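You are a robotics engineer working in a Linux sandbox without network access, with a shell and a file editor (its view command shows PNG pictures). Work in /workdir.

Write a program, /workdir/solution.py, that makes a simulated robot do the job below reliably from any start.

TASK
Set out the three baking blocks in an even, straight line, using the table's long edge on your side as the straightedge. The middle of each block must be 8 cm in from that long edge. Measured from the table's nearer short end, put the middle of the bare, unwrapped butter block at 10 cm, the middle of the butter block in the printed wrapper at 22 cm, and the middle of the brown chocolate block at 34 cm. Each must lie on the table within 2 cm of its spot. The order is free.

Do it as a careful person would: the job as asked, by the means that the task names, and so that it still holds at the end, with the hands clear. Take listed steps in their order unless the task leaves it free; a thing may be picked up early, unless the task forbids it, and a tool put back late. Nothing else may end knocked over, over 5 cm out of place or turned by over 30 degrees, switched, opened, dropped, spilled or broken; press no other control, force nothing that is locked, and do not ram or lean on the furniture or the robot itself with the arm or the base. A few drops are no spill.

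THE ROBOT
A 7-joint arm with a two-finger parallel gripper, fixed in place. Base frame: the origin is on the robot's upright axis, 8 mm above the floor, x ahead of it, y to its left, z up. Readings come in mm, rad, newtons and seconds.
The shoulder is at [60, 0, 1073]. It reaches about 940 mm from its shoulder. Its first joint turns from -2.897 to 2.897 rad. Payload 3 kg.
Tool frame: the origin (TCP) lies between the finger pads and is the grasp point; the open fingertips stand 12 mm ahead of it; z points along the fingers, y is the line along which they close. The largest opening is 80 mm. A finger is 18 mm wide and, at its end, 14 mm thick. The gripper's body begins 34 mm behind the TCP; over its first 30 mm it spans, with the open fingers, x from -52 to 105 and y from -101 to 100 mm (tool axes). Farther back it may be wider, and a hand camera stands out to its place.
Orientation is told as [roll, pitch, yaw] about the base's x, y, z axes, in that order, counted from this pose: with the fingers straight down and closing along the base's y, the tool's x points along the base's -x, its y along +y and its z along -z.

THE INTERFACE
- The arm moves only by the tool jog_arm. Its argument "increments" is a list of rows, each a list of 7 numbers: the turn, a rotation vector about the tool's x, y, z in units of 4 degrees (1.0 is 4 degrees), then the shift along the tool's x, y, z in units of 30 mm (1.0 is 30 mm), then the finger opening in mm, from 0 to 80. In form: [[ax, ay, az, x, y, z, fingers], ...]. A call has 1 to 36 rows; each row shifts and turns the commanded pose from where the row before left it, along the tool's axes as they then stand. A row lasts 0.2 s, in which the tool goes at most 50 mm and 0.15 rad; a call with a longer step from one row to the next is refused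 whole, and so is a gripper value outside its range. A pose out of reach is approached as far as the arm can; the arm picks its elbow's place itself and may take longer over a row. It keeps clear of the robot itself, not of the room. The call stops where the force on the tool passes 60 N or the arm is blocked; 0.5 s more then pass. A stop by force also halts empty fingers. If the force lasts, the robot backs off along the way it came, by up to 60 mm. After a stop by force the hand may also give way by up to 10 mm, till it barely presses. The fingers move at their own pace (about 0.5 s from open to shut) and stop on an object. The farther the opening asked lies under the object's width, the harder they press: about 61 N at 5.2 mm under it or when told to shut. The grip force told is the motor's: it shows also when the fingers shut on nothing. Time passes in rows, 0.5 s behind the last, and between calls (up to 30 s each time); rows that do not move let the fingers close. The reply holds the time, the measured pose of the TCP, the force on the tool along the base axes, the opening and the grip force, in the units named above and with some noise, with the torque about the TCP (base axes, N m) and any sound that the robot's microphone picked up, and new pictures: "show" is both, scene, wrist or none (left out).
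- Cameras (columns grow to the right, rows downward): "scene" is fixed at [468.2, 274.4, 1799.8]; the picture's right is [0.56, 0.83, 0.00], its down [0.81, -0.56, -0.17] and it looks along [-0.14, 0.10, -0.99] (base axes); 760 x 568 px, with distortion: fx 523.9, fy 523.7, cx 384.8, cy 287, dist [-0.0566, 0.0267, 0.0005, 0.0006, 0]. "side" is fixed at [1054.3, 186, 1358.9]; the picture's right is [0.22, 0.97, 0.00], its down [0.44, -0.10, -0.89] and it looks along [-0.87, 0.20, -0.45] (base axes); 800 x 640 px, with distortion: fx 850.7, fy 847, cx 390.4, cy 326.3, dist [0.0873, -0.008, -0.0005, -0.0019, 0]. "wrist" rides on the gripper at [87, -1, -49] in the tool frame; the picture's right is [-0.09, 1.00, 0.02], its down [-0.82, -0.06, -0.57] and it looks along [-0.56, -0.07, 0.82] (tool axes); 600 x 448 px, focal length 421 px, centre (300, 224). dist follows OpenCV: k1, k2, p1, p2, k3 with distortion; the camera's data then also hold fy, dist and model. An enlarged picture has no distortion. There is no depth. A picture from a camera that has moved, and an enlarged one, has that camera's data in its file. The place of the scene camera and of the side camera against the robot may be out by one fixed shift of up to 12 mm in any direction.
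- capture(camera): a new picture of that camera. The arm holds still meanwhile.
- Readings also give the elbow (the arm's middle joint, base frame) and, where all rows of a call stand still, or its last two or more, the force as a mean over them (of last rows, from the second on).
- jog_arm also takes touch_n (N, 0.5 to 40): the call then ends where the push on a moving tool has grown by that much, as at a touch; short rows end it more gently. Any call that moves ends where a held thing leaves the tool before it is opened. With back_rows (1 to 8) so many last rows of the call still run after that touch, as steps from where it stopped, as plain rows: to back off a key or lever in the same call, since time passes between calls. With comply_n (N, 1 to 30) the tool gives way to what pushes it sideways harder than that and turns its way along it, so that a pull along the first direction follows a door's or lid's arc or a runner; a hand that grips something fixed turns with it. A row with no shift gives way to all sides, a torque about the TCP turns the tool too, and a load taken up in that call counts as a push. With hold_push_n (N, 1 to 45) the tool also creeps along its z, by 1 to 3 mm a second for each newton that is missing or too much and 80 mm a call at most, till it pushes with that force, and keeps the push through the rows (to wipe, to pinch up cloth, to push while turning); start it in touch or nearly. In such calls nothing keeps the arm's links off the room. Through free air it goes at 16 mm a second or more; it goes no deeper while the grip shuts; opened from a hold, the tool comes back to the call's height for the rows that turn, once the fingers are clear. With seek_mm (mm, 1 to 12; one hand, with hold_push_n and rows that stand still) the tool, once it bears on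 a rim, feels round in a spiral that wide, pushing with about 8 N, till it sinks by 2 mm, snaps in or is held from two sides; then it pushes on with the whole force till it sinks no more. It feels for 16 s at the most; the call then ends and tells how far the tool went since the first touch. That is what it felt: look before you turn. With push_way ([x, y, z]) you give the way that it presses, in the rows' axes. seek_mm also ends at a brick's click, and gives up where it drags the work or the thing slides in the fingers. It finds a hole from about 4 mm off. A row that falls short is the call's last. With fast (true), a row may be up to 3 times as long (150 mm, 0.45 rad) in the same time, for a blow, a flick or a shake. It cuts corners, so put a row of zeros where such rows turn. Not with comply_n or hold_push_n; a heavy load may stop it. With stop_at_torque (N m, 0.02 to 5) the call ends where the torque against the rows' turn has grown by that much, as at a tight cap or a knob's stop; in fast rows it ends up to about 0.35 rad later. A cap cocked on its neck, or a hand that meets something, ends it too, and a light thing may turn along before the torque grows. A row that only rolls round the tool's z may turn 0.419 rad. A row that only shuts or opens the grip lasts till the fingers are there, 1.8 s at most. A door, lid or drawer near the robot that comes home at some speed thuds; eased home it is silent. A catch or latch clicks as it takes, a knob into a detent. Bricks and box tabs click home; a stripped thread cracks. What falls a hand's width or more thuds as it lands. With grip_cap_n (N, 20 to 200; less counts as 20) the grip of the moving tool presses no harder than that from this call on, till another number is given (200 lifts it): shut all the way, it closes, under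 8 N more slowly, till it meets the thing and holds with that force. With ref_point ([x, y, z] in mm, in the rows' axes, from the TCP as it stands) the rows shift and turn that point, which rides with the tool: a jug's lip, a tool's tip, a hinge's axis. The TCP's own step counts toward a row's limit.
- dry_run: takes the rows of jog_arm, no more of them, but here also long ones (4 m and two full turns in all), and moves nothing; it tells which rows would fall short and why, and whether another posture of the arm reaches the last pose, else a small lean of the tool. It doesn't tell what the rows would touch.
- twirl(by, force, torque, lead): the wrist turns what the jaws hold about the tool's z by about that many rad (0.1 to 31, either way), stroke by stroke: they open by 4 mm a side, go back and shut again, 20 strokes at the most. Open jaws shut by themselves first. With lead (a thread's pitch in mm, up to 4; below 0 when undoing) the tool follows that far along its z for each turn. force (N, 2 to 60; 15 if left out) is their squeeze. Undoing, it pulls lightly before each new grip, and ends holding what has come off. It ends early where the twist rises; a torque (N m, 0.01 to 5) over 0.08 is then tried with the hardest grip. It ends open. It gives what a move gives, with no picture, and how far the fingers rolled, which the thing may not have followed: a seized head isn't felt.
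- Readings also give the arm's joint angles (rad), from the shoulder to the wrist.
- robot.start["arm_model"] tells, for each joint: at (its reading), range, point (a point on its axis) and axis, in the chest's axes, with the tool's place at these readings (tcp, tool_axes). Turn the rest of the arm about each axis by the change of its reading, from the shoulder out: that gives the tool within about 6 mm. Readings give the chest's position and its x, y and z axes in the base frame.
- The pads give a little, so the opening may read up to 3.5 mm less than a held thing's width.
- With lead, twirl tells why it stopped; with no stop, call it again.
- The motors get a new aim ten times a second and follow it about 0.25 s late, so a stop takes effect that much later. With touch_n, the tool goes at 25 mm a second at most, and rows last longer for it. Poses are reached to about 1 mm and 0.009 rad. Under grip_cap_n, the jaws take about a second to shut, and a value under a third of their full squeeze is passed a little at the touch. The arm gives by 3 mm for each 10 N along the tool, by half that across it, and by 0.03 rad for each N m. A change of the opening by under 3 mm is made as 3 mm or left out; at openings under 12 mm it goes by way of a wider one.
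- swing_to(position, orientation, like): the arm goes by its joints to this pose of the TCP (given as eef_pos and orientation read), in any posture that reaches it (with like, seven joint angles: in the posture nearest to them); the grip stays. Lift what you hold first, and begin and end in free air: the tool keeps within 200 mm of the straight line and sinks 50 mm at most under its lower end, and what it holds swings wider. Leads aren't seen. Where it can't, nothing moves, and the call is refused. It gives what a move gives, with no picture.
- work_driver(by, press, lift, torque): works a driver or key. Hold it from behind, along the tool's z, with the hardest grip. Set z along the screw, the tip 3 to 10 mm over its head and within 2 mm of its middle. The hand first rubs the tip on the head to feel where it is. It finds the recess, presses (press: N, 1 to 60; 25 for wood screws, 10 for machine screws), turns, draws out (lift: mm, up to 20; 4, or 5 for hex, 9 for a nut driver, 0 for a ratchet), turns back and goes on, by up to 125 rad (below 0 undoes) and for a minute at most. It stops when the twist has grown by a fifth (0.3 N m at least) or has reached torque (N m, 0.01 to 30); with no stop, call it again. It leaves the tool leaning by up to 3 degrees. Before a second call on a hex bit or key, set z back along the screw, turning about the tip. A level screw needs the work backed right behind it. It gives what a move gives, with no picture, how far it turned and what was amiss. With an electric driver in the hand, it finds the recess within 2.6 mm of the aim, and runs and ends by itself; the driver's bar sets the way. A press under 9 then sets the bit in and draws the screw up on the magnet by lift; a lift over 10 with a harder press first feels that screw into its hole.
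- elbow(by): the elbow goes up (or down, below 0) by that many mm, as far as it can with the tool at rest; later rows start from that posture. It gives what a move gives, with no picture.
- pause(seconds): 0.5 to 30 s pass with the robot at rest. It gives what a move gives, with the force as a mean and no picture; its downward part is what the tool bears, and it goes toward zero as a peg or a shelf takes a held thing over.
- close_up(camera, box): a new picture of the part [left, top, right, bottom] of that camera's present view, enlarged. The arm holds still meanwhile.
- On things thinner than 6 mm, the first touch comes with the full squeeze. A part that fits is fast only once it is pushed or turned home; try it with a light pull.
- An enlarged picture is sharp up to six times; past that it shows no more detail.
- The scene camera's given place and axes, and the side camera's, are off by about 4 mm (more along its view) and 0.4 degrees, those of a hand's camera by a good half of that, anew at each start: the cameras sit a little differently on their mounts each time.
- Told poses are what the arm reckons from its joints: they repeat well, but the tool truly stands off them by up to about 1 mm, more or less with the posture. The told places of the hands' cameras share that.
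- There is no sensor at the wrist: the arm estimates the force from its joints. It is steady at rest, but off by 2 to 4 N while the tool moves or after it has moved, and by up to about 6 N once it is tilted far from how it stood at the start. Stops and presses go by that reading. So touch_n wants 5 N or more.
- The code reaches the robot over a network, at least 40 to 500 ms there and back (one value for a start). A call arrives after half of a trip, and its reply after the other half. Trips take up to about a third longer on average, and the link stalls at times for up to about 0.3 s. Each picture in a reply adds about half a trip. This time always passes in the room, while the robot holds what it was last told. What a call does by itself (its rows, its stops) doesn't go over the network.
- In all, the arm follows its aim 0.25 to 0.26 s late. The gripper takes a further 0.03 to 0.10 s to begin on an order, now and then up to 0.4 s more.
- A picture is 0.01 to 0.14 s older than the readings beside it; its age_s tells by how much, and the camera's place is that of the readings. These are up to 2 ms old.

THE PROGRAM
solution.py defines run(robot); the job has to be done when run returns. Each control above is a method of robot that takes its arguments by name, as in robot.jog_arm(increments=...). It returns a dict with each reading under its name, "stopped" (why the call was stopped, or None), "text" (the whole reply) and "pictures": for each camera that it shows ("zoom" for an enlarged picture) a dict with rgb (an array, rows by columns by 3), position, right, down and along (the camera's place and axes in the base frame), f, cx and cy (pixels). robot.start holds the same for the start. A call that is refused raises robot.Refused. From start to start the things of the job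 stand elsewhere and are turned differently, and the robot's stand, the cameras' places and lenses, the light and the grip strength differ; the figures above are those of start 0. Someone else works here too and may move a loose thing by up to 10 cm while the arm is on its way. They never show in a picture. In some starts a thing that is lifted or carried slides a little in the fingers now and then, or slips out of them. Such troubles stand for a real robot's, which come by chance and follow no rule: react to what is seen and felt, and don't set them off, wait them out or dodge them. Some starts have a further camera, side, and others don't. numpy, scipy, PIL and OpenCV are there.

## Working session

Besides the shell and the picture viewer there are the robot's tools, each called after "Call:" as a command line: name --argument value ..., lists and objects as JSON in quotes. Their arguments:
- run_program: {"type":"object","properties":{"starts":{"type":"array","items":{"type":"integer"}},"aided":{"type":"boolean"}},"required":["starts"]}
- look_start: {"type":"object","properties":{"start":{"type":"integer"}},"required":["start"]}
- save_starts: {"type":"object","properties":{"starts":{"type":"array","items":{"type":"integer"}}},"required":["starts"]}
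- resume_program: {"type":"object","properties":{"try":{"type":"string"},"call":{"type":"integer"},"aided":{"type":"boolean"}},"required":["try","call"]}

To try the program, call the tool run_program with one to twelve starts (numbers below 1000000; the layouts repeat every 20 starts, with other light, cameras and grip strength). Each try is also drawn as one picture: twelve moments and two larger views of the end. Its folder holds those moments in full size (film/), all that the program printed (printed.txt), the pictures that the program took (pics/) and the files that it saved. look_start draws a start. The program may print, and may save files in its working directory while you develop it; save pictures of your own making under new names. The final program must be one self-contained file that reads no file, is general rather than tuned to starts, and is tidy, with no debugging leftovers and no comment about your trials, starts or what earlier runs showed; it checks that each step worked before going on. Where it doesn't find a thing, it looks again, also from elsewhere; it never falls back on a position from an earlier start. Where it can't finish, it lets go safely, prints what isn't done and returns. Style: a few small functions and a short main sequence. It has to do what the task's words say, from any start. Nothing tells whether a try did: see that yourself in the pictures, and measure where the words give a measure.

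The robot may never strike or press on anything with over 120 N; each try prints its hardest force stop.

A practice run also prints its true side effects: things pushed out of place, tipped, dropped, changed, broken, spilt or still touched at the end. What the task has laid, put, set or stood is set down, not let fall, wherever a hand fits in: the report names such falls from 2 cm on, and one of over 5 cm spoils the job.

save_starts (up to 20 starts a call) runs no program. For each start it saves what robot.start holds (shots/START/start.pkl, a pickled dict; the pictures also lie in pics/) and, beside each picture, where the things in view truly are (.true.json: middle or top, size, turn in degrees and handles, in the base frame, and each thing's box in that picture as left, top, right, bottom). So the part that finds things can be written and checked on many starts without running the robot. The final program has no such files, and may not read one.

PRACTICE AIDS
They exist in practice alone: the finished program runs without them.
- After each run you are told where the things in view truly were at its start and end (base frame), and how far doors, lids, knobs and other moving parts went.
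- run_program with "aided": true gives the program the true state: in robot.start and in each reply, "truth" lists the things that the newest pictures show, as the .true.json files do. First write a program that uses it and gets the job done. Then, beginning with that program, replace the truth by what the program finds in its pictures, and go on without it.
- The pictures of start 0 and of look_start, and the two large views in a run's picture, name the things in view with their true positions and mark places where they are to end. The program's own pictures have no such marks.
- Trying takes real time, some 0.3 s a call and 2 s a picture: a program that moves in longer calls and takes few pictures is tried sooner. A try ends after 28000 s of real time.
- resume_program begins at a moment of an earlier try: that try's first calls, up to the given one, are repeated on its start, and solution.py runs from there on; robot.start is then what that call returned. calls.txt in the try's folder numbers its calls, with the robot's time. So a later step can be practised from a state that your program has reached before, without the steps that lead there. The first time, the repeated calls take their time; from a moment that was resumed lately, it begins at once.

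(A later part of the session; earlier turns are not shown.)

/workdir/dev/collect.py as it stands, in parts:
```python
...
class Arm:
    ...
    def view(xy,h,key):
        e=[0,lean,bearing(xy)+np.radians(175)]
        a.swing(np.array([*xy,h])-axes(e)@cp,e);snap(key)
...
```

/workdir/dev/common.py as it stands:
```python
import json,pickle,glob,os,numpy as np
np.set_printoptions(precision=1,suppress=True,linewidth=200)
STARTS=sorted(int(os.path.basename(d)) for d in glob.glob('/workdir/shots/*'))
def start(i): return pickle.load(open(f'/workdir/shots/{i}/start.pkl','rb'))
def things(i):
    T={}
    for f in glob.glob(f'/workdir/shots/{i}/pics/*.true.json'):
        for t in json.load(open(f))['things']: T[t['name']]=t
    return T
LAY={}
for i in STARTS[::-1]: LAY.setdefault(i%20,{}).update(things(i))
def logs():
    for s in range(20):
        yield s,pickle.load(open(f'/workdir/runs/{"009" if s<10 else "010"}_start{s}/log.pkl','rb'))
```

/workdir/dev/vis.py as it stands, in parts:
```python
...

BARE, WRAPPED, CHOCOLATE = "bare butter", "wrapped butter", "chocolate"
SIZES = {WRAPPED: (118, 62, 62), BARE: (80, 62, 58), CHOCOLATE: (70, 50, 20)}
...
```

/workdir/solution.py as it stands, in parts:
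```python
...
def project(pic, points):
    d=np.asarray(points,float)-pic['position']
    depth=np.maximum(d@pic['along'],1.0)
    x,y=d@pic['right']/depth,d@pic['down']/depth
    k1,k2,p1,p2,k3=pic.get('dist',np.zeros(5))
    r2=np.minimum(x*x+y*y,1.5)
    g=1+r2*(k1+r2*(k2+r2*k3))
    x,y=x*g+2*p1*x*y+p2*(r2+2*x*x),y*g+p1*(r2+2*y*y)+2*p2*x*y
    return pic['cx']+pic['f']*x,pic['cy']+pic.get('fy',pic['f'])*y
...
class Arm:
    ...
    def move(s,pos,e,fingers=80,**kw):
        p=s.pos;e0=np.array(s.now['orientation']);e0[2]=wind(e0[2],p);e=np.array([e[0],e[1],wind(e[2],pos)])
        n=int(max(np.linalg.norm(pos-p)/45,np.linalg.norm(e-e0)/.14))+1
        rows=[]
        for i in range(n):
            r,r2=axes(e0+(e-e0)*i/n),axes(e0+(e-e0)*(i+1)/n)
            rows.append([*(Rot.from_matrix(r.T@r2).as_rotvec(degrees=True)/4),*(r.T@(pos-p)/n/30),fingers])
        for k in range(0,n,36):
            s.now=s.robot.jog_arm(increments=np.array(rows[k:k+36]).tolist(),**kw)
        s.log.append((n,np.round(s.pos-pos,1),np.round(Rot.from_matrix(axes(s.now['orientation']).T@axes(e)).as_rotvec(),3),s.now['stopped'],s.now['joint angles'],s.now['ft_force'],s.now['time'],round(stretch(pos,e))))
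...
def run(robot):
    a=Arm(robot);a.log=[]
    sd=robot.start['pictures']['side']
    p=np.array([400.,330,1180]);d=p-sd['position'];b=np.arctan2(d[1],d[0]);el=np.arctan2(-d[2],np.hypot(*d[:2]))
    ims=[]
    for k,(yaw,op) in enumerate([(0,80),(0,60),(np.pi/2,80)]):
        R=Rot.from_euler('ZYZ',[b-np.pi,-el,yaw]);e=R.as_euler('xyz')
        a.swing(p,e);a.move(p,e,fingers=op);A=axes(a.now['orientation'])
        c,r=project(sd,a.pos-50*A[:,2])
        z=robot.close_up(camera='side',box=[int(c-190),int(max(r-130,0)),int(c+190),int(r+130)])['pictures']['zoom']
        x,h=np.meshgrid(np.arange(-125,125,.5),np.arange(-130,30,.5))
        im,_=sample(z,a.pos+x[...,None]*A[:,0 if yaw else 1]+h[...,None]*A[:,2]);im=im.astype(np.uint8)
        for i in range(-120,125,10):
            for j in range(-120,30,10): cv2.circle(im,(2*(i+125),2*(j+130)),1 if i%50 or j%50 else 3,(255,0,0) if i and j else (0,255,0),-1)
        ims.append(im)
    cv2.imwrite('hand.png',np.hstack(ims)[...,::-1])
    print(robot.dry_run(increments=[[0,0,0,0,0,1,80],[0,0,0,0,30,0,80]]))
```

View /workdir/dev/a.png

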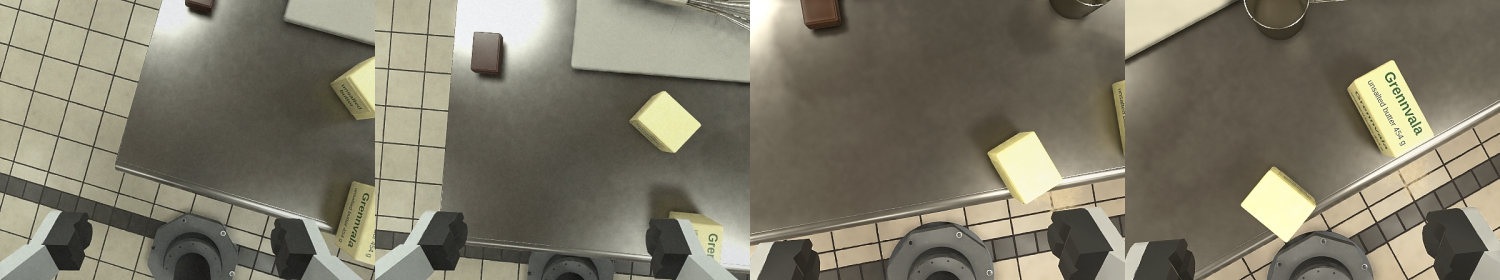

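```bash
cd /workdir; cat > dev/main.py <<'E'
"""Sets two butter blocks and a chocolate block out in a line along the table's long edge.

The hand camera measures the table's corner, then surveys the top. One block is moved at a
time and the top is surveyed anew after each attempt, until all are seen on their spots.
Lengths are in mm, angles in rad.
"""
from dataclasses import dataclass, replace
from itertools import product

import cv2
import numpy as np
from scipy import ndimage as ndi
from scipy.optimize import least_squares
from scipy.spatial import KDTree
from scipy.spatial.transform import Rotation

WRAPPED, BARE, CHOCOLATE = "wrapped butter", "bare butter", "chocolate"
SIZES = {WRAPPED: (118, 62, 62), BARE: (80, 62, 58), CHOCOLATE: (70, 50, 20)}  # nominal
FROM_END = {BARE: 100, WRAPPED: 220, CHOCOLATE: 340}
FROM_EDGE = 80
ON_SPOT = 9  # a block seen farther than this from its spot is set down again
MAX_ROUNDS = 14

WORKTOP = 900.0  # usual height of a worktop; it only aims the looks that measure this one
SHOULDER = np.array([60.0, 0.0, 1073.0])
MAX_STRETCH = 710  # shoulder to wrist, a little short of a straight elbow
WRIST_TURNS = np.radians([-95, 195])  # the hand's yaw, counted from the arm's bearing
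OPEN = 80
GRIP_N = 20
TOUCH_N = 6


class Failed(Exception):
    """A step did not work."""


# ---------------------------------------------------------------- geometry

@dataclass
class Frame:
    """A level frame. A block's frame lies in the middle of its top, x along its length."""
    origin: np.ndarray
    yaw: float
    size: tuple = (0, 0, 0)
    way: int = 1  # -1 mirrors x

    def axes(self):
        return Rotation.from_euler("z", self.yaw).as_matrix() * [self.way, 1, 1]

    def at(self, x, y, z=0.0):
        return self.origin + np.stack(np.broadcast_arrays(x, y, z), -1) @ self.axes().T

    def grid(self, xs, ys, z=0.0):
        return self.at(*np.meshgrid(xs, ys), z)

    def local(self, points):
        return (points - self.origin) @ self.axes()

    def outside(self, points):
        """How far the points lie outside the footprint."""
        return (np.abs(self.local(points)) - np.divide(self.size, 2))[..., :2].max(-1)


def tool_axes(angles):
    return Rotation.from_euler("xyz", angles).as_matrix() * [-1, 1, -1]


def bearing(point):
    return np.arctan2(point[1] - SHOULDER[1], point[0] - SHOULDER[0])


def wound(yaw, point):
    """The yaw, give or take full turns, nearest to the middle of the wrist's range."""
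    low = bearing(point) + WRIST_TURNS.mean() - np.pi
    return low + (yaw - low) % (2 * np.pi)


def reachable(tcp, angles):
    down = tool_axes(angles)[:, 2]
    flange = tcp - 207 * down - SHOULDER
    stretch = np.hypot(flange @ down, np.linalg.norm(np.cross(flange, down)) - 88)
    turn = wound(angles[2], tcp) - bearing(tcp)
    return stretch < MAX_STRETCH and WRIST_TURNS[0] < turn < WRIST_TURNS[1]


def hand_boxes(opening):
    """Finger ends, knuckles, body and cameras as [x, y, z] ranges in the tool frame."""
    gap = opening / 2
    fingers = [[(-9, 9), sorted((side * gap, side * (gap + thick))), (-34, end)]
               for thick, end in ((14, 12), (26, -14)) for side in (1, -1)]
    body = [[(-26, 26), (-102, 102), (-200, -34)], [(-53, 112), (-25, 25), (-200, -42)]]
    return np.array(fingers + body, float)


def corners(box):
    return np.array(list(product(*box)))


# ---------------------------------------------------------------- pictures

def camera_axes(pic):
    return np.array([pic["right"], pic["down"], pic["along"]])


def remounted(pic, error):
    """The picture with its camera shifted by error[:3] and turned by error[3:]."""
    right, down, along = Rotation.from_rotvec(error[3:]).as_matrix() @ camera_axes(pic)
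    position = pic["position"] + error[:3] @ camera_axes(pic)
    return dict(pic, position=position, right=right, down=down, along=along)


def project(pic, points):
    ray = (points - pic["position"]) @ camera_axes(pic).T
    flat = ray[..., :2] / np.maximum(ray[..., 2:], 1.0)
    k1, k2 = pic.get("dist", (0, 0))[:2]
    r2 = np.minimum((flat ** 2).sum(-1, keepdims=True), 1.5)
    return np.float32(pic["f"] * (1 + r2 * (k1 + r2 * k2)) * flat + [pic["cx"], pic["cy"]])


def prepared(pic, hidden=()):
    """Adds log colours (lightness, red over green, green over blue) and a mask of the clear view."""
    logs = np.log(cv2.GaussianBlur(np.float32(pic["rgb"]), (0, 0), 0.8) + 15)
    clear = np.ones(logs.shape[:2], np.uint8)
    for solid in hidden:
        cv2.fillConvexPoly(clear, cv2.convexHull(np.int32(project(pic, solid))), 0)
    colour = logs @ np.float32([[1 / 3, 1, 0], [1 / 3, -1, 1], [1 / 3, 0, -1]])
    return dict(pic, colour=colour, clear=clear)


def sample(pic, points):
    """The picture's colours at a grid of points, and whether it shows them."""
    pixels = project(pic, points)
    colour = cv2.remap(pic["colour"], pixels, None, cv2.INTER_LINEAR, borderMode=cv2.BORDER_REPLICATE)
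    return colour, cv2.remap(pic["clear"], pixels, None, cv2.INTER_NEAREST) > 0


def sample_all(pics, points):
    return map(np.array, zip(*(sample(pic, points) for pic in pics)))


def contrast(colour, sigma, axes):
    return np.linalg.norm(ndi.gaussian_gradient_magnitude(colour * [1, 2, 2], sigma, axes=axes), axis=-1)


def on_level(eye, rays, z):
    """Where rays from the eye meet the height z."""
    return eye + rays * (z - eye[2]) / rays[..., 2:]


# ---------------------------------------------------------------- the arm

class Hand:
    """Moves the tool, checks that it arrived, and takes pictures with the hand camera."""

    def __init__(self, robot):
        self.robot, self.state = robot, robot.start
        self.fingers = OPEN
        self.camera_error = np.zeros(6)
        camera = robot.start["pictures"]["wrist"]
        self.eye = (camera["position"] - self.tcp) @ self.axes
        self.gaze = camera["along"] @ self.axes

    @property
    def tcp(self):
        return np.array(self.state["eef_pos"])

    @property
    def axes(self):
        return tool_axes(self.state["orientation"])

    def check_at(self, tcp):
        if np.linalg.norm(self.tcp - tcp) > 5:
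            raise Failed(f"the hand fell short of its aim ({self.state['stopped']})")

    def swing(self, tcp, angles):
        """Goes through free air to a pose, ending with the elbow up."""
        heading = bearing(tcp - 207 * tool_axes(angles)[:, 2])
        upright = np.array([heading, 0.2, 0, 1.7, 0, 1.1, heading - wound(angles[2], tcp)])
        try:
            self.state = self.robot.swing_to(position=tcp.tolist(), orientation=np.array(angles).tolist(),
                                             like=upright.tolist())
        except self.robot.Refused as refusal:
            raise Failed(f"a pose is out of reach ({refusal})") from None
        self.check_at(tcp)

    def jog(self, tcp, turn=0.0, step=25.0, **options):
        """Goes straight toward a place, `step` a row at most, turning about the vertical."""
        count = int(max(np.linalg.norm(tcp - self.tcp) / step, abs(turn) / 0.11)) + 1
        spin, shift = np.array([0, 0, turn / count]), (tcp - self.tcp) / count
        rows = [[*np.degrees(spin @ self.axes) / 4,
                 *Rotation.from_rotvec(-i * spin).apply(shift) @ self.axes / 30, self.fingers]
                for i in range(count)]
        for first in range(0, count, 36):
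            self.state = self.robot.jog_arm(increments=np.array(rows[first:first + 36]).tolist(), **options)
            if self.state["stopped"]:
                break

    def move(self, tcp, turn=0.0, step=25.0, **options):
        self.jog(tcp, turn, step, **options)
        self.check_at(tcp)

    def set_fingers(self, opening):
        self.fingers = float(opening)
        self.state = self.robot.jog_arm(increments=[[0] * 6 + [self.fingers]] * 3, grip_cap_n=GRIP_N)

    def picture(self):
        pic = remounted(self.robot.capture(camera="wrist")["pictures"]["wrist"], self.camera_error)
        fingers = hand_boxes(self.state["opening"])[:4] + [-5, 5]
        return prepared(pic, [self.tcp + corners(box) @ self.axes.T for box in fingers])

    def look(self, eye, target, turn=3.05):
        """A picture of the target from the eye, with the hand turned so far from the arm's bearing."""
        upright = Rotation.from_euler("z", bearing(eye) + turn)
        lean, _ = Rotation.align_vectors(target - eye, upright.apply(self.gaze * [-1, 1, -1]))
        angles = (lean * upright).as_euler("xyz")
        self.swing(eye - tool_axes(angles) @ self.eye, angles)
        return self.picture()


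# ---------------------------------------------------------------- the table

def rough_edge(pic):
    """The near edge of the widest dark, even surface in reach, as a frame with y pointing inward."""
    points = Frame(np.array([0, 0, WORKTOP]), 0).grid(*[np.arange(-1100, 1100, 3.0)] * 2)
    colour, seen = sample(pic, points)
    sharp = seen & (ndi.gaussian_gradient_magnitude(colour[..., 0], 0.8) > 0.035)
    even = ndi.binary_erosion(seen & ~sharp)
    wide = ndi.binary_erosion(even, iterations=14) & (np.abs(np.hypot(*points.T[:2]).T - 600) < 200)
    if not wide.any():
        raise Failed("no table is in view")
    patches = ndi.label(even)[0]
    top = patches == np.bincount(patches[wide], np.exp(-2 * colour[wide, 0])).argmax()
    inside, rim = points[top][::20], points[ndi.binary_dilation(top, iterations=2) & sharp]
    lines = []
    for yaw in np.radians(np.arange(0, 360, 0.5)):
        inward = np.array([-np.sin(yaw), np.cos(yaw), 0])
        offsets = np.percentile(inside @ inward, 6) - np.arange(0, 80, 2.0)
        votes = (np.abs(rim @ inward - offsets[:, None]) < 4).sum(1) * (offsets > 250)
        lines.append((votes.max(), Frame(offsets[votes.argmax()] * inward + [0, 0, WORKTOP], yaw)))
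    return max(lines, key=lambda line: line[0])[1]


def border_in_strip(pic, line, x, reach):
    """The y at which the tiled floor gives way to the even table, in a strip across the line."""
    ys = np.arange(-reach, reach, 1.0)
    colour, seen = sample(pic, line.grid(np.arange(x - 30.0, x + 30), ys))
    seen, grey = seen.all(1), colour[..., 0]
    pattern = np.abs(ndi.gaussian_filter(grey, 1.2, order=(0, 1))).max(1)
    tiled = np.cumsum(np.log2(np.clip(pattern / 0.03, 0.5, 2)) * seen)
    if tiled.max() < 15 or tiled.max() - tiled[-1] < 10:
        return np.nan
    near = np.abs(ys - ys[tiled.argmax()]) <= 4
    return ys[near][np.gradient(grey.mean(1))[near].argmin()]


def find_border(pic, line, xs, reach):
    """Two points on the straight border that most strips across the line agree on."""
    ys = np.array([border_in_strip(pic, line, x, reach) for x in xs])
    level = ys - np.linspace(-0.08, 0.08, 17)[:, None] * xs
    agreeing = (np.abs(level[:, None] - level[..., None]) < 2).reshape(-1, len(xs))
    good = agreeing[agreeing.sum(1).argmax()]
    if good.sum() < 5:
        raise Failed("the table's edge is not in view")
    ends = xs[good][[0, -1]]
    return line.at(ends, np.polyval(np.polyfit(xs[good], ys[good], 1), ends))


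def find_borders(pic, table, reach):
    """Points on the long edge and on the short end, near where `table` has them."""
    end = Frame(table.origin, table.yaw - table.way * np.pi / 2, way=-table.way)
    return (find_border(pic, table, np.arange(40.0, 380, 10), 70),
            find_border(pic, end, np.arange(55.0, 260, 10), reach))


def fit_table(sightings, guess):
    """The table's corner and the hand camera's mounting error that best explain the sightings."""
    def table_of(p):
        return replace(guess, origin=guess.origin + p[:3], yaw=guess.yaw + p[3])

    def misfit(p):
        table, errors = table_of(p), [p[2:3] / 50, p[4:] / [3, 3, 4, 0.005, 0.005, 0.005]]
        for pic, borders in sightings:
            true = remounted(pic, p[4:])
            for points, axis, sag in zip(borders, (1, 0), (20, 0)):  # the long edge is rounded down
                rays = (points - pic["position"]) @ camera_axes(pic).T @ camera_axes(true)
                errors.append(table.local(on_level(true["position"], rays, table.origin[2] - sag))[:, axis])
        return np.concatenate(errors)

    fit = least_squares(misfit, np.zeros(10), x_scale="jac", loss="soft_l1")
    if np.median(np.abs(fit.fun)) > 2:
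        raise Failed("the views of the table's corner disagree")
    return table_of(fit.x), fit.x[4:]


def measure_corner(hand, guess):
    """Finds the corner near the guess and measures it from several sides."""
    pic = hand.look(guess.at(0, 0, 400), guess.origin)
    table, _ = fit_table([(pic, find_borders(pic, guess, 250))], guess)
    looks = [((15, 15, 280), (15, 15), -1.1), ((15, 15, 280), (40, 40), 1.9), ((140, 15, 460), (140, 15), 3.05),
             ((280, 15, 300), (40, 70), 3.05), ((170, 15, 240), (60, 60), 2.4)]
    sightings = []
    for eye, target, turn in looks:
        try:
            pic = hand.look(table.at(*eye), table.at(*target), turn)
            sightings.append((pic, find_borders(pic, table, 90)))
        except Failed as trouble:
            print(f"Leaving out one view of the corner: {trouble}.")
    if len(sightings) < len(looks) - 1:
        raise Failed("too few views show the table's corner")
    table, error = fit_table(sightings, table)
    hand.camera_error = hand.camera_error + error
    return table


def find_table(hand):
    """The frame in the table's nearer corner: x along the long edge, y inward, z = 0 on top."""
    for distance, way in product((250, 450, 100), (1, -1)):
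        try:
            edge = rough_edge(prepared(hand.robot.capture(camera="scene")["pictures"]["scene"]))
            return measure_corner(hand, Frame(edge.at(-way * distance, 0), edge.yaw, way=way))
        except Failed as trouble:
            print(f"Looking elsewhere for the table's corner: {trouble}.")
    raise Failed("the table's corner was not found")


# ---------------------------------------------------------------- things on the table

def likeness(name, colour):
    """How well colours, taken against the table's, suit the block: 0 to 1."""
    light, red, yellow = np.moveaxis(colour, -1, 0)
    if name == CHOCOLATE:
        return np.interp(red, (0.04, 0.16), (0, 1)) * (light < 0.4)
    return np.interp(np.maximum(yellow, yellow + red), (0.02, 0.1), (0.3, 1)) * np.interp(light, (0.15, 0.45), (0, 1))


def search_block(name, pics, steel, area, xs, ys, others=()):
    """The likeliest place of the block's top on a 2 mm grid, by colour and outline, and its score."""
    points = area.grid(xs, ys)
    colours, seen = sample_all(pics, points)
    share = seen / np.maximum(seen.sum(0), 1)
    tint = (share * likeness(name, colours - steel)).sum(0)
    edges = (share * np.minimum(contrast(colours, 0.8, (1, 2)) / 0.12, 1)).sum(0)
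    for other in others:
        tint[other.outside(points) < 0] = -1
    stencil = Frame(area.origin, area.yaw, way=area.way).grid(*[np.arange(-80, 81, 2)] * 2)
    found = []
    for yaw in area.yaw + np.radians(np.arange(-90, 90, 5)):
        out = Frame(area.origin, yaw, SIZES[name]).outside(stencil)
        face, rim, around = (part / part.sum() for part in (out < -2, np.abs(out) < 1.9, np.abs(out - 6) < 3))
        score = cv2.filter2D(tint, -1, face - around / 2).clip(0) * cv2.filter2D(edges, -1, rim)
        found.append((Frame(points.reshape(-1, 3)[score.argmax()], yaw, SIZES[name]), score.max()))
    return max(found, key=lambda match: match[1])


def side_offset(pics, block, quarter, half):
    """How far outward one half of one side of the block's top is seen to lie."""
    side = Frame(block.origin, block.yaw + quarter * np.pi / 2)
    out, along = np.roll(block.size[:2], quarter) / 2
    steps = np.arange(-8, 8.1, 0.5)
    colours, seen = sample_all(pics, side.grid(out + steps, half * along * np.linspace(0.1, 0.85, 20)))
    change = contrast(colours.mean(1), 2, (1,)) * seen.all((1, 2))[:, None]
    strength = (change / (change.max(1, keepdims=True) + 0.02)).sum(0) + 0.01
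    return steps[(strength * np.exp(-(steps / 10) ** 2)).argmax()]


def refine_block(pics, block):
    """Fits the block's outline to the edges in the pictures."""
    for _ in range(3):
        offsets = np.array([[side_offset(pics, block, quarter, half) for half in (-1, 1)] for quarter in range(4)])
        ahead, behind = offsets.mean(1).reshape(2, 2)
        levers = 0.475 * np.tile(block.size[1::-1], 2)
        turn = (offsets[:, 0] - offsets[:, 1]) @ levers / (levers @ levers)
        block = Frame(block.at(*(ahead - behind) / 2), block.yaw + turn, block.size)
    return block


def edge_agreement(pics, table, points):
    """How well the views agree on an edge at each point, counting what they see against the table."""
    colours, seen = sample_all(pics, points)
    for pic, shown in zip(pics, seen):
        behind = table.local(on_level(pic["position"], points - pic["position"], table.origin[2]))
        shown &= (behind[..., 0] > 8) & (behind[..., 1] > 30)
    down, across = np.gradient(colours[..., 0], axis=(1, 2))
    edges = (across + 1j * down) * seen
    edges /= np.sqrt(ndi.uniform_filter(np.abs(edges) ** 2, (1, 5, 5)) + 0.03 ** 2)
    count = seen.sum(0)
    return (np.abs(edges.sum(0)) ** 2 - (np.abs(edges) ** 2).sum(0)) / np.maximum(count * (count - 1), 6)


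def find_clutter(pics, table, xs, ys):
    """Points on the edges of whatever stands on the table, at the heights where the views agree."""
    heights = np.arange(-15, 94, 3.0)
    here = np.array([edge_agreement(pics, table, table.grid(xs, ys, z)) for z in heights])
    patch = ndi.uniform_filter(here, (1, 5, 5))
    sharpest = (patch == patch.max(0)) & (patch > 0.9 * ndi.maximum_filter(patch.max(0), 7))
    z, y, x = np.nonzero(sharpest & (patch > 0.4) & (here > 0.7) & (heights > -10)[:, None, None])
    points = table.at(xs[x], ys[y], np.maximum(heights[z], 14))  # an edge on the top is a low thing's foot
    return points[KDTree(points).query_ball_point(points, 12, return_length=True) >= 4]


@dataclass
class Scene:
    table: Frame
    steel: np.ndarray  # the table's colour
    blocks: dict
    clutter: np.ndarray

    def spot(self, name):
        return self.table.at(FROM_END[name], FROM_EDGE)

    def distance(self, name):
        return np.linalg.norm((self.blocks[name].origin - self.spot(name))[:2])

    def misplaced(self):
        return [name for name in self.blocks if self.distance(name) > ON_SPOT]


def read_scene(pics, table):
    xs, ys = np.arange(-30, 900, 2.0), np.arange(-40, 530, 2.0)
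    colours, seen = sample_all(pics, table.grid(np.arange(20, 600, 10), np.arange(40, 240, 10)))
    steel, blocks = np.median(colours[seen], axis=0), {}
    clutter = find_clutter(pics, table, xs, ys)
    for name, size in SIZES.items():
        level = replace(table, origin=table.at(0, 0, size[2]))
        block, score = search_block(name, pics, steel, level, xs, ys, blocks.values())
        if score > 0.25:
            blocks[name] = refine_block(pics, block)
            clutter = clutter[blocks[name].outside(clutter) > 8]
    return Scene(table, steel, blocks, clutter)


def survey(hand, table):
    """Looks over the table from six places, and from others if a block is not found."""
    looks = [((110, 190), (230, 240)), ((240, 30), (250, 240)), ((370, 210), (270, 240)),
             ((420, 30), (520, 200)), ((510, 200), (560, 200)), ((650, 80), (600, 190))]
    for shift in ((0, 0), (50, -40), (-50, 20)):
        pics = []
        for eye, target in looks:
            try:
                pics.append(hand.look(table.at(*np.add(eye, shift), 490), table.at(*np.add(target, shift))))
            except Failed as trouble:
                print(f"Leaving out one view of the table: {trouble}.")
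        if len(pics) >= 4 and len((scene := read_scene(pics, table)).blocks) == len(SIZES):
            return scene
    raise Failed("not all three blocks were found")


# ---------------------------------------------------------------- planning

@dataclass
class Grip:
    """How the hand holds a block, in the block's frame."""
    quarter: int  # quarter turns of the hand against the block
    lean: float  # about the line along which the fingers close
    shift: float  # from the block's middle, along the gripped faces
    depth: float  # of the TCP under the block's top
    width: float
    opening: float

    def pose(self, block):
        yaw = block.yaw + self.quarter * np.pi / 2
        return Frame(block.origin, yaw).at(self.shift, 0, -self.depth), (0, self.lean, yaw)


@dataclass
class Move:
    name: str
    grip: Grip
    source: Frame
    target: Frame  # its yaw differs from the source's by the turn that the wrist makes
    lift: float


def grips(block):
    """Ways to hold the block, each with its cost, the plainest first."""
    options = []
    for quarter, lean, shift, depth, play in product(range(4), range(0, 37, 6), (0, 10, -10, 20, -20), (20, 10), (24, 10)):
        width = block.size[1 - quarter % 2]
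        grip = Grip(quarter, np.radians(lean), shift, min(depth, block.size[2] - 16 - lean / 12),
                    width, min(width + play, OPEN))
        if width <= OPEN - 8 and grip not in (known for _, known in options[-4:]):
            options.append((0.4 * lean + abs(shift) * np.prod(block.size) / 2e5 + 20 - depth, grip))
    return sorted(options, key=lambda option: option[0])


def top_points(block):
    xs, ys = (np.linspace(-side / 2, side / 2, int(side / 5)) for side in block.size[:2])
    return block.grid(xs, ys).reshape(-1, 3)


def tightness(grip, block, obstacles):
    """The cost of having the open hand at the block: zero with room to spare, infinite with none."""
    tcp, angles = grip.pose(block)
    if not reachable(tcp, angles):
        return np.inf
    points = (np.vstack([obstacles, top_points(block)]) - tcp) @ tool_axes(angles)
    low, high = np.moveaxis(hand_boxes(grip.opening), -1, 0)[:, :, None]
    room = np.linalg.norm(np.maximum(low - points, points - high).clip(0), axis=-1).min(1)
    return np.inf if room.min() < 1.5 else (np.maximum(9 - room, 0) ** 2).sum()


def carry_height(source, target, obstacles):
    """The lift that takes the block clear over everything along its way."""
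    foot, tallest = source.origin[2] - source.size[2], 0
    for part in np.linspace(0, 1, 25)[1:-1]:
        passing = Frame(source.origin + part * (target.origin - source.origin),
                        source.yaw + part * (target.yaw - source.yaw), source.size)
        tallest = (obstacles[passing.outside(obstacles) < 28, 2] - foot).max(initial=tallest)
    return tallest + 18


def best_move(scene, name, place):
    """The cheapest way to set the block down at the place, square to the table: (cost, move)."""
    block, best = scene.blocks[name], (np.inf, None)
    obstacles = np.vstack([scene.clutter] + [top_points(b) for b in scene.blocks.values() if b is not block])
    goal = replace(block, origin=place + [0, 0, block.size[2]])
    near_block, near_goal = (obstacles[frame.outside(obstacles) < 130] for frame in (block, goal))
    for cost, grip in grips(block):
        if cost >= best[0]:
            break
        cost += tightness(grip, block, near_block)
        yaw = wound(grip.pose(block)[1][2], block.origin)
        for quarter in range(4 if cost < best[0] else 0):
            turn = wound(scene.table.yaw + (quarter + grip.quarter) * np.pi / 2, place) - yaw
            target = replace(goal, yaw=block.yaw + turn)
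            total = cost + 4 * abs(turn) + 15 * (quarter % 2 == 0) + tightness(grip, target, near_goal)
            if total < best[0] and total + (lift := carry_height(block, target, obstacles)) - 18 < best[0]:
                best = total + lift - 18, Move(name, grip, block, target, lift)
    return best


def best_plan(scene, first_steps=None):
    """The cheapest order that puts every block on its spot: (cost, first move)."""
    steps = first_steps or [(name, scene.spot(name)) for name in scene.misplaced()]
    best = (np.inf if steps else 0, None)
    for name, place in steps:
        cost, move = best_move(scene, name, place)
        if cost < best[0]:
            cost += best_plan(replace(scene, blocks={**scene.blocks, name: move.target}))[0]
        if cost < best[0]:
            best = cost, move
    return best


def next_move(scene):
    """The move to make now; where the blocks are in each other's way, one is first put aside."""
    _, move = best_plan(scene)
    if move is None:
        places = [place for place in scene.table.grid(range(100, 600, 120), (110, 230)).reshape(-1, 3)
                  if np.linalg.norm((scene.clutter - place)[:, :2], axis=1).min(initial=np.inf) > 85]
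        _, move = best_plan(scene, list(product(scene.blocks, places)))
    if move is None:
        raise Failed("the hand has no room to move the blocks")
    return move


# ---------------------------------------------------------------- moving a block

def last_look(hand, scene, move):
    """The block's place as seen from just above it; fails if it is no longer where it was."""
    pics, block, span = [hand.picture()], move.source, np.arange(-130, 131, 2.0)
    seen, score = search_block(move.name, pics, scene.steel, block, span, span)
    seen = refine_block(pics, seen)
    if score < 0.15 or np.linalg.norm(seen.origin - block.origin) > 9 or abs(seen.yaw - block.yaw) > 0.12:
        raise Failed("it is not where it was")
    closing = hand.axes[:, 1]
    return replace(seen, origin=block.origin + closing * ((seen.origin - block.origin) @ closing))


def check_held(hand, grip):
    if not -7 < hand.state["opening"] - grip.width < 5:
        raise Failed("it is not in the fingers")


def pick(hand, scene, move):
    tcp, angles = move.grip.pose(move.source)
    back = -tool_axes(angles)[:, 2]
    hand.swing(tcp + 190 * back - 40 * np.array([np.cos(bearing(tcp)), np.sin(bearing(tcp)), 0]), angles)
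    hand.move(tcp + 110 * back)
    hand.move(tcp + (move.grip.depth + 40) * back, touch_n=TOUCH_N + 2)
    seen = last_look(hand, scene, move)
    hand.set_fingers(move.grip.opening)
    tcp, _ = move.grip.pose(seen)
    hand.move(tcp + (move.grip.depth + 24) * back, seen.yaw - move.source.yaw, touch_n=TOUCH_N + 2)
    hand.move(tcp, step=3, touch_n=TOUCH_N)
    hand.set_fingers(0)
    check_held(hand, move.grip)


def carry(hand, move):
    tcp, angles = move.grip.pose(move.target)
    hand.move(hand.tcp + [0, 0, move.lift], step=10)
    check_held(hand, move.grip)
    turn = wound(angles[2], tcp) - wound(hand.state["orientation"][2], hand.tcp)
    hand.move(tcp + [0, 0, move.lift], turn, step=20)
    check_held(hand, move.grip)


def let_go(hand, move):
    """Lowers what is held until it bears on something, opens and draws the hand clear."""
    level = move.grip.pose(move.source)[0][2]
    if hand.fingers == 0 and hand.state["opening"] > 10 and hand.tcp[2] > level + 3:
        for height, step in ((12, 5), (-5, 1.5)):
            hand.jog(np.append(hand.tcp[:2], min(level + height, hand.tcp[2])), step=step, touch_n=TOUCH_N)
    hand.set_fingers(move.grip.opening)
    hand.move(hand.tcp - 80 * hand.axes[:, 2], step=15)
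    hand.fingers = OPEN
    hand.move(Frame(hand.tcp, bearing(hand.tcp)).at(-40, 0, 100))


def transfer(hand, scene, move):
    """One attempt at a move; the hand ends empty and clear whatever happens."""
    try:
        pick(hand, scene, move)
        carry(hand, move)
    except Failed as trouble:
        print(f"Broke off moving the {move.name}: {trouble}.")
    finally:
        let_go(hand, move)


def run(robot):
    hand, left = Hand(robot), list(SIZES)
    try:
        table = find_table(hand)
        scene = survey(hand, table)
        for _ in range(MAX_ROUNDS):
            if not (left := scene.misplaced()):
                print("All three blocks lie on their spots.")
                return
            transfer(hand, scene, next_move(scene))
            scene = survey(hand, table)
        raise Failed("too many attempts")
    except (Failed, robot.Refused) as trouble:
        print(f"Not finished: {trouble}. Not seen on its spot: {', '.join(left)}.")
E
cat > dev/debug_tail.py <<'E'

# ---- development instrumentation
import pickle, time as _t
np.set_printoptions(precision=1, suppress=True, linewidth=200)
LOG = dict(fit=[], scenes=[], looks=[], calls=[], moves=[])
_NM = {'butter block': WRAPPED, 'opened butter block': BARE, 'chocolate block': CHOCOLATE}
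TRUTH = {}
_out = open('debug.txt', 'w')
def dbg(*a): print(*a, file=_out, flush=True)
def _slim(p): return {k: v for k, v in p.items() if k != 'colour'}
class _Spy:
    def __init__(s, r): s.r = r; s.start = r.start; s.Refused = r.Refused
    def __getattr__(s, n):
        def call(**kw):
            x = getattr(s.r, n)(**kw)
            TRUTH.update({_NM.get(t['name'], t['name']): t for t in x.get('truth', [])})
            if n != 'capture':
                LOG['calls'].append((n, kw, {k: v for k, v in x.items() if k != 'pictures'}))
                dbg('   ', n, len(kw.get('increments', [])), kw.get('touch_n', ''), x['time'], x['eef_pos'], x['ft_force'], x['opening'], x['finger_force'], x['stopped'], x.get('sound', ''), np.array(x['joint angles']))
            return x
        return call
_fit, _read, _next, _last, _run, _search = fit_table, read_scene, next_move, last_look, run, search_block
def fit_table(s, g):
    LOG['fit'].append(([(_slim(p), b) for p, b in s], vars(g)))
    t, e = _fit(s, g); dbg('TABLE', t.origin, round(np.degrees(t.yaw), 2), e[:3], e[3:] * 1000); LOG['table'] = vars(t); return t, e
def search_block(name, pics, steel, area, *a):
    b, s = _search(name, pics, steel, area, *a); dbg('  search', name, len(pics), round(s, 2), b.origin)
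    if len(pics) == 1: LOG['looks'].append((name, _slim(pics[0]), steel, vars(area), dict(TRUTH)))
    return b, s
def read_scene(pics, table):
    t0 = _t.process_time(); s = _read(pics, table)
    LOG['scenes'].append(([_slim(p) for p in pics], vars(table), {k: vars(b) for k, b in s.blocks.items()}, s.clutter, dict(TRUTH)))
    dbg('SCENE', round(_t.process_time() - t0, 1), len(s.clutter), *[(k[:4], table.local(b.origin)[:2], b.origin[:2] - TRUTH[k]['centre'][:2] if k in TRUTH else '') for k, b in s.blocks.items()]); return s
def next_move(scene):
    t0 = _t.process_time(); m = _next(scene)
    LOG['moves'].append((m.name, vars(m.grip), m.lift, scene.table.local(m.target.origin)))
    dbg('MOVE', round(_t.process_time() - t0, 1), m.name, np.array(list(vars(m.grip).values())), scene.table.local(m.target.origin), 'turn', round(np.degrees(m.target.yaw - m.source.yaw)), 'lift', round(m.lift)); return m
def last_look(hand, scene, move):
    b = _last(hand, scene, move); dbg('LOOK', move.source.local(b.origin), round(np.degrees(b.yaw - move.source.yaw), 1), b.local(np.array(TRUTH[move.name]['centre']))[:2] if move.name in TRUTH else ''); return b
def run(robot):
    try: _run(_Spy(robot))
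    finally: pickle.dump(LOG, open('log.pkl', 'wb'))
E
cat dev/main.py dev/debug_tail.py > solution.py
cat > dev/t7.py <<'E'
import sys; sys.path.insert(0,'dev')
from common import *
from main import *
def tf(l):
    t=LAY[l%20]['front work table'];F=Frame(np.array(t['top']),np.radians(t['yaw']+90));return Frame(F.at(-905,-377.5),F.yaw)
def prep(p):
    A=tool_axes(p['euler']); return prepared(p,[p['tcp']+corners(b)@A.T for b in hand_boxes(80)[:4]+[-5,5]])
if __name__=='__main__':
  for s,D in logs():
    e=rough_edge(prepared(D['start']['pictures']['scene']));g=Frame(e.at(-250,0),e.yaw);p=prep(D['edge'][0])
    t,_=fit_table([(p,find_borders(p,g,250))],g)
    def pat(xs,ys):
        c,m=sample(p,tf(s).grid(xs,ys));return np.abs(ndi.gaussian_filter(c[...,0],1.2,order=(0,1))).max(1)*100
    print(s,tf(s).local(t.origin),np.percentile(pat(np.arange(60,120.),np.arange(-50,-12.)),[10,50]),np.percentile(pat(np.arange(60,120.),np.arange(10,60.)),[50,90]))
E
python3 dev/t7.py
```

```text
0 [ 6.8  7.7 18.1] [17.2 19.6] [0.8 1.7]
1 [-2.9  5.1  8.4] [17.  17.9] [0.7 1.4]
2 [ 5.7 -0.  13.5] [12.7 14.1] [0.9 1.4]
3 [ 1.2  0.8 12.1] [14.4 17.3] [0.7 1.6]
4 [ 9.1 -0.4 43.8] [11.5 13.5] [0.7 1.3]
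5 [ 4.1 -0.3 16.2] [13.6 17.4] [0.6 1.4]
6 [ 3.6 -5.6 17.2] [11.8 13.3] [0.9 1.3]
7 [ 7.7  8.3 49.5] [16.8 18.8] [0.7 1.6]
8 [ 3.8  3.9 19.1] [19.5 21. ] [1.1 1.6]
9 [ 1.3 10.2 41.3] [15.  16.7] [1.1 3.5]
10 [ 1.6 -1.3 30.5] [13.1 16.4] [0.7 0.9]
11 [ 3.4  9.1 17.5] [13.  14.1] [0.7 1.4]
12 [ 1.7  6.8 12. ] [15.6 16.3] [1.2 1.8]
13 [ 7.  -1.4 17.1] [12.5 13.9] [0.5 0.9]
14 [ 1.8 -0.7 20.6] [11.8 13.8] [1.2 1.6]
15 [ 3.4 -0.7 13.1] [10.4 12.5] [0.6 1.4]
16 [-1.   2.  11.2] [16.6 19.8] [1.3 1.7]
17 [ 1.1 11.4 10.3] [15.5 16.1] [0.9 2.7]
18 [ 7.  -3.6 11.2] [20.4 22.8] [0.7 1.2]
19 [ 3.5 -7.  17.1] [20.6 24.4] [0.6 0.9]
```

Call:
run_program --starts '[0]' --aided true

```text
start 0: the program ran to its end; ended at 48 s after 25 calls; force stops 0; side effects: none; picture: runs/012_start0/film.png
truly, at the start (base frame, mm): opened butter block middle [384.0, 411.0, 911.0], turned 103.0 degrees; butter block middle [616.0, 286.0, 913.0], turned -137.0 degrees; chocolate block middle [481.0, 554.0, 892.0], turned -137.0 degrees
truly, at the end (base frame, mm): opened butter block middle [384.0, 411.0, 911.0], turned 103.0 degrees; butter block middle [616.0, 286.0, 913.0], turned -137.0 degrees; chocolate block middle [481.0, 554.0, 892.0], turned -137.0 degrees; steel measuring cup middle [778.0, 280.0, 912.0], turned -62.0 degrees
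Not finished: the hand has no room to move the blocks. Not seen on its spot: wrapped butter, bare butter, chocolate.
```

```bash
cd /workdir; grep -v '^    ' runs/012_start0/debug.txt; cat > dev/show.py <<'E'
import sys; sys.path.insert(0,'dev')
from t7 import *
def load(run): return pickle.load(open(f'/workdir/runs/{run}/log.pkl','rb'))
def full(p): return dict(prepared(p),clear=p['clear'])
def scene_of(L,k):
    P,T,B,C,tr=L['scenes'][k]; return [full(p) for p in P],Scene(Frame(**T),None,{n:Frame(**b) for n,b in B.items()},C),tr
def draw(P,S,zoom=1.5):
    T=S.table;xs,ys=np.arange(-30,900,2.),np.arange(-40,530,2.);C=T.local(S.clutter)
    c,m=sample_all(P,T.grid(xs,ys,10));im=cv2.cvtColor((np.exp((c[...,0]*m).sum(0)/np.maximum(m.sum(0),1))*.6).astype(np.uint8),8)
    im[((C[:,1]+40)/2).round().astype(int),((C[:,0]+30)/2).round().astype(int)]=cv2.applyColorMap((C[:,2]*2.5).astype(np.uint8)[:,None],cv2.COLORMAP_JET)[:,0]
    im=cv2.resize(im,None,fx=zoom,fy=zoom,interpolation=0)
    for b in S.blocks.values():
        q=(T.local(b.at(np.array([1,1,-1,-1])*b.size[0]/2,np.array([1,-1,-1,1])*b.size[1]/2))[:,:2]+[31,41])/2*zoom
        cv2.polylines(im,[np.int32(q)],True,(255,0,255))
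    return im
if __name__=='__main__':
    P,S,_=scene_of(load(sys.argv[1]),int(sys.argv[2]));im=draw(P,S)
    r=[cv2.resize(p['rgb'][...,::-1],(280,im.shape[0]//2),interpolation=cv2.INTER_AREA) for p in P];r+=[r[0]*0]*(6-len(r))
    cv2.imwrite('dev/a.png',np.hstack([im[:im.shape[0]//2*2],np.vstack([np.hstack(r[:3]),np.hstack(r[3:6])])]))
E
python3 dev/show.py 012_start0 0
```

```text
TABLE [157.6 595.2 900.1] 313.01 [0. 0. 0.] [0. 0. 0.]
TABLE [152.1 596.3 887.5] 312.52 [-3.4  2.6  1.5] [ 1.6  2.7 -2.5]
  search wrapped butter 6 0.66 [615.7 286.  949.5]
  search bare butter 6 0.72 [383.4 412.2 945.5]
  search chocolate 6 0.4 [481.3 548.1 907.5]
SCENE 5.0 1978 ('wrap', array([540.9, 130.6]), array([-2.1, -0.1])) ('bare', array([292.7,  45.2]), array([-0.8,  0.1])) ('choc', array([253.8, 213.1]), array([-0.3, -0.7]))
```

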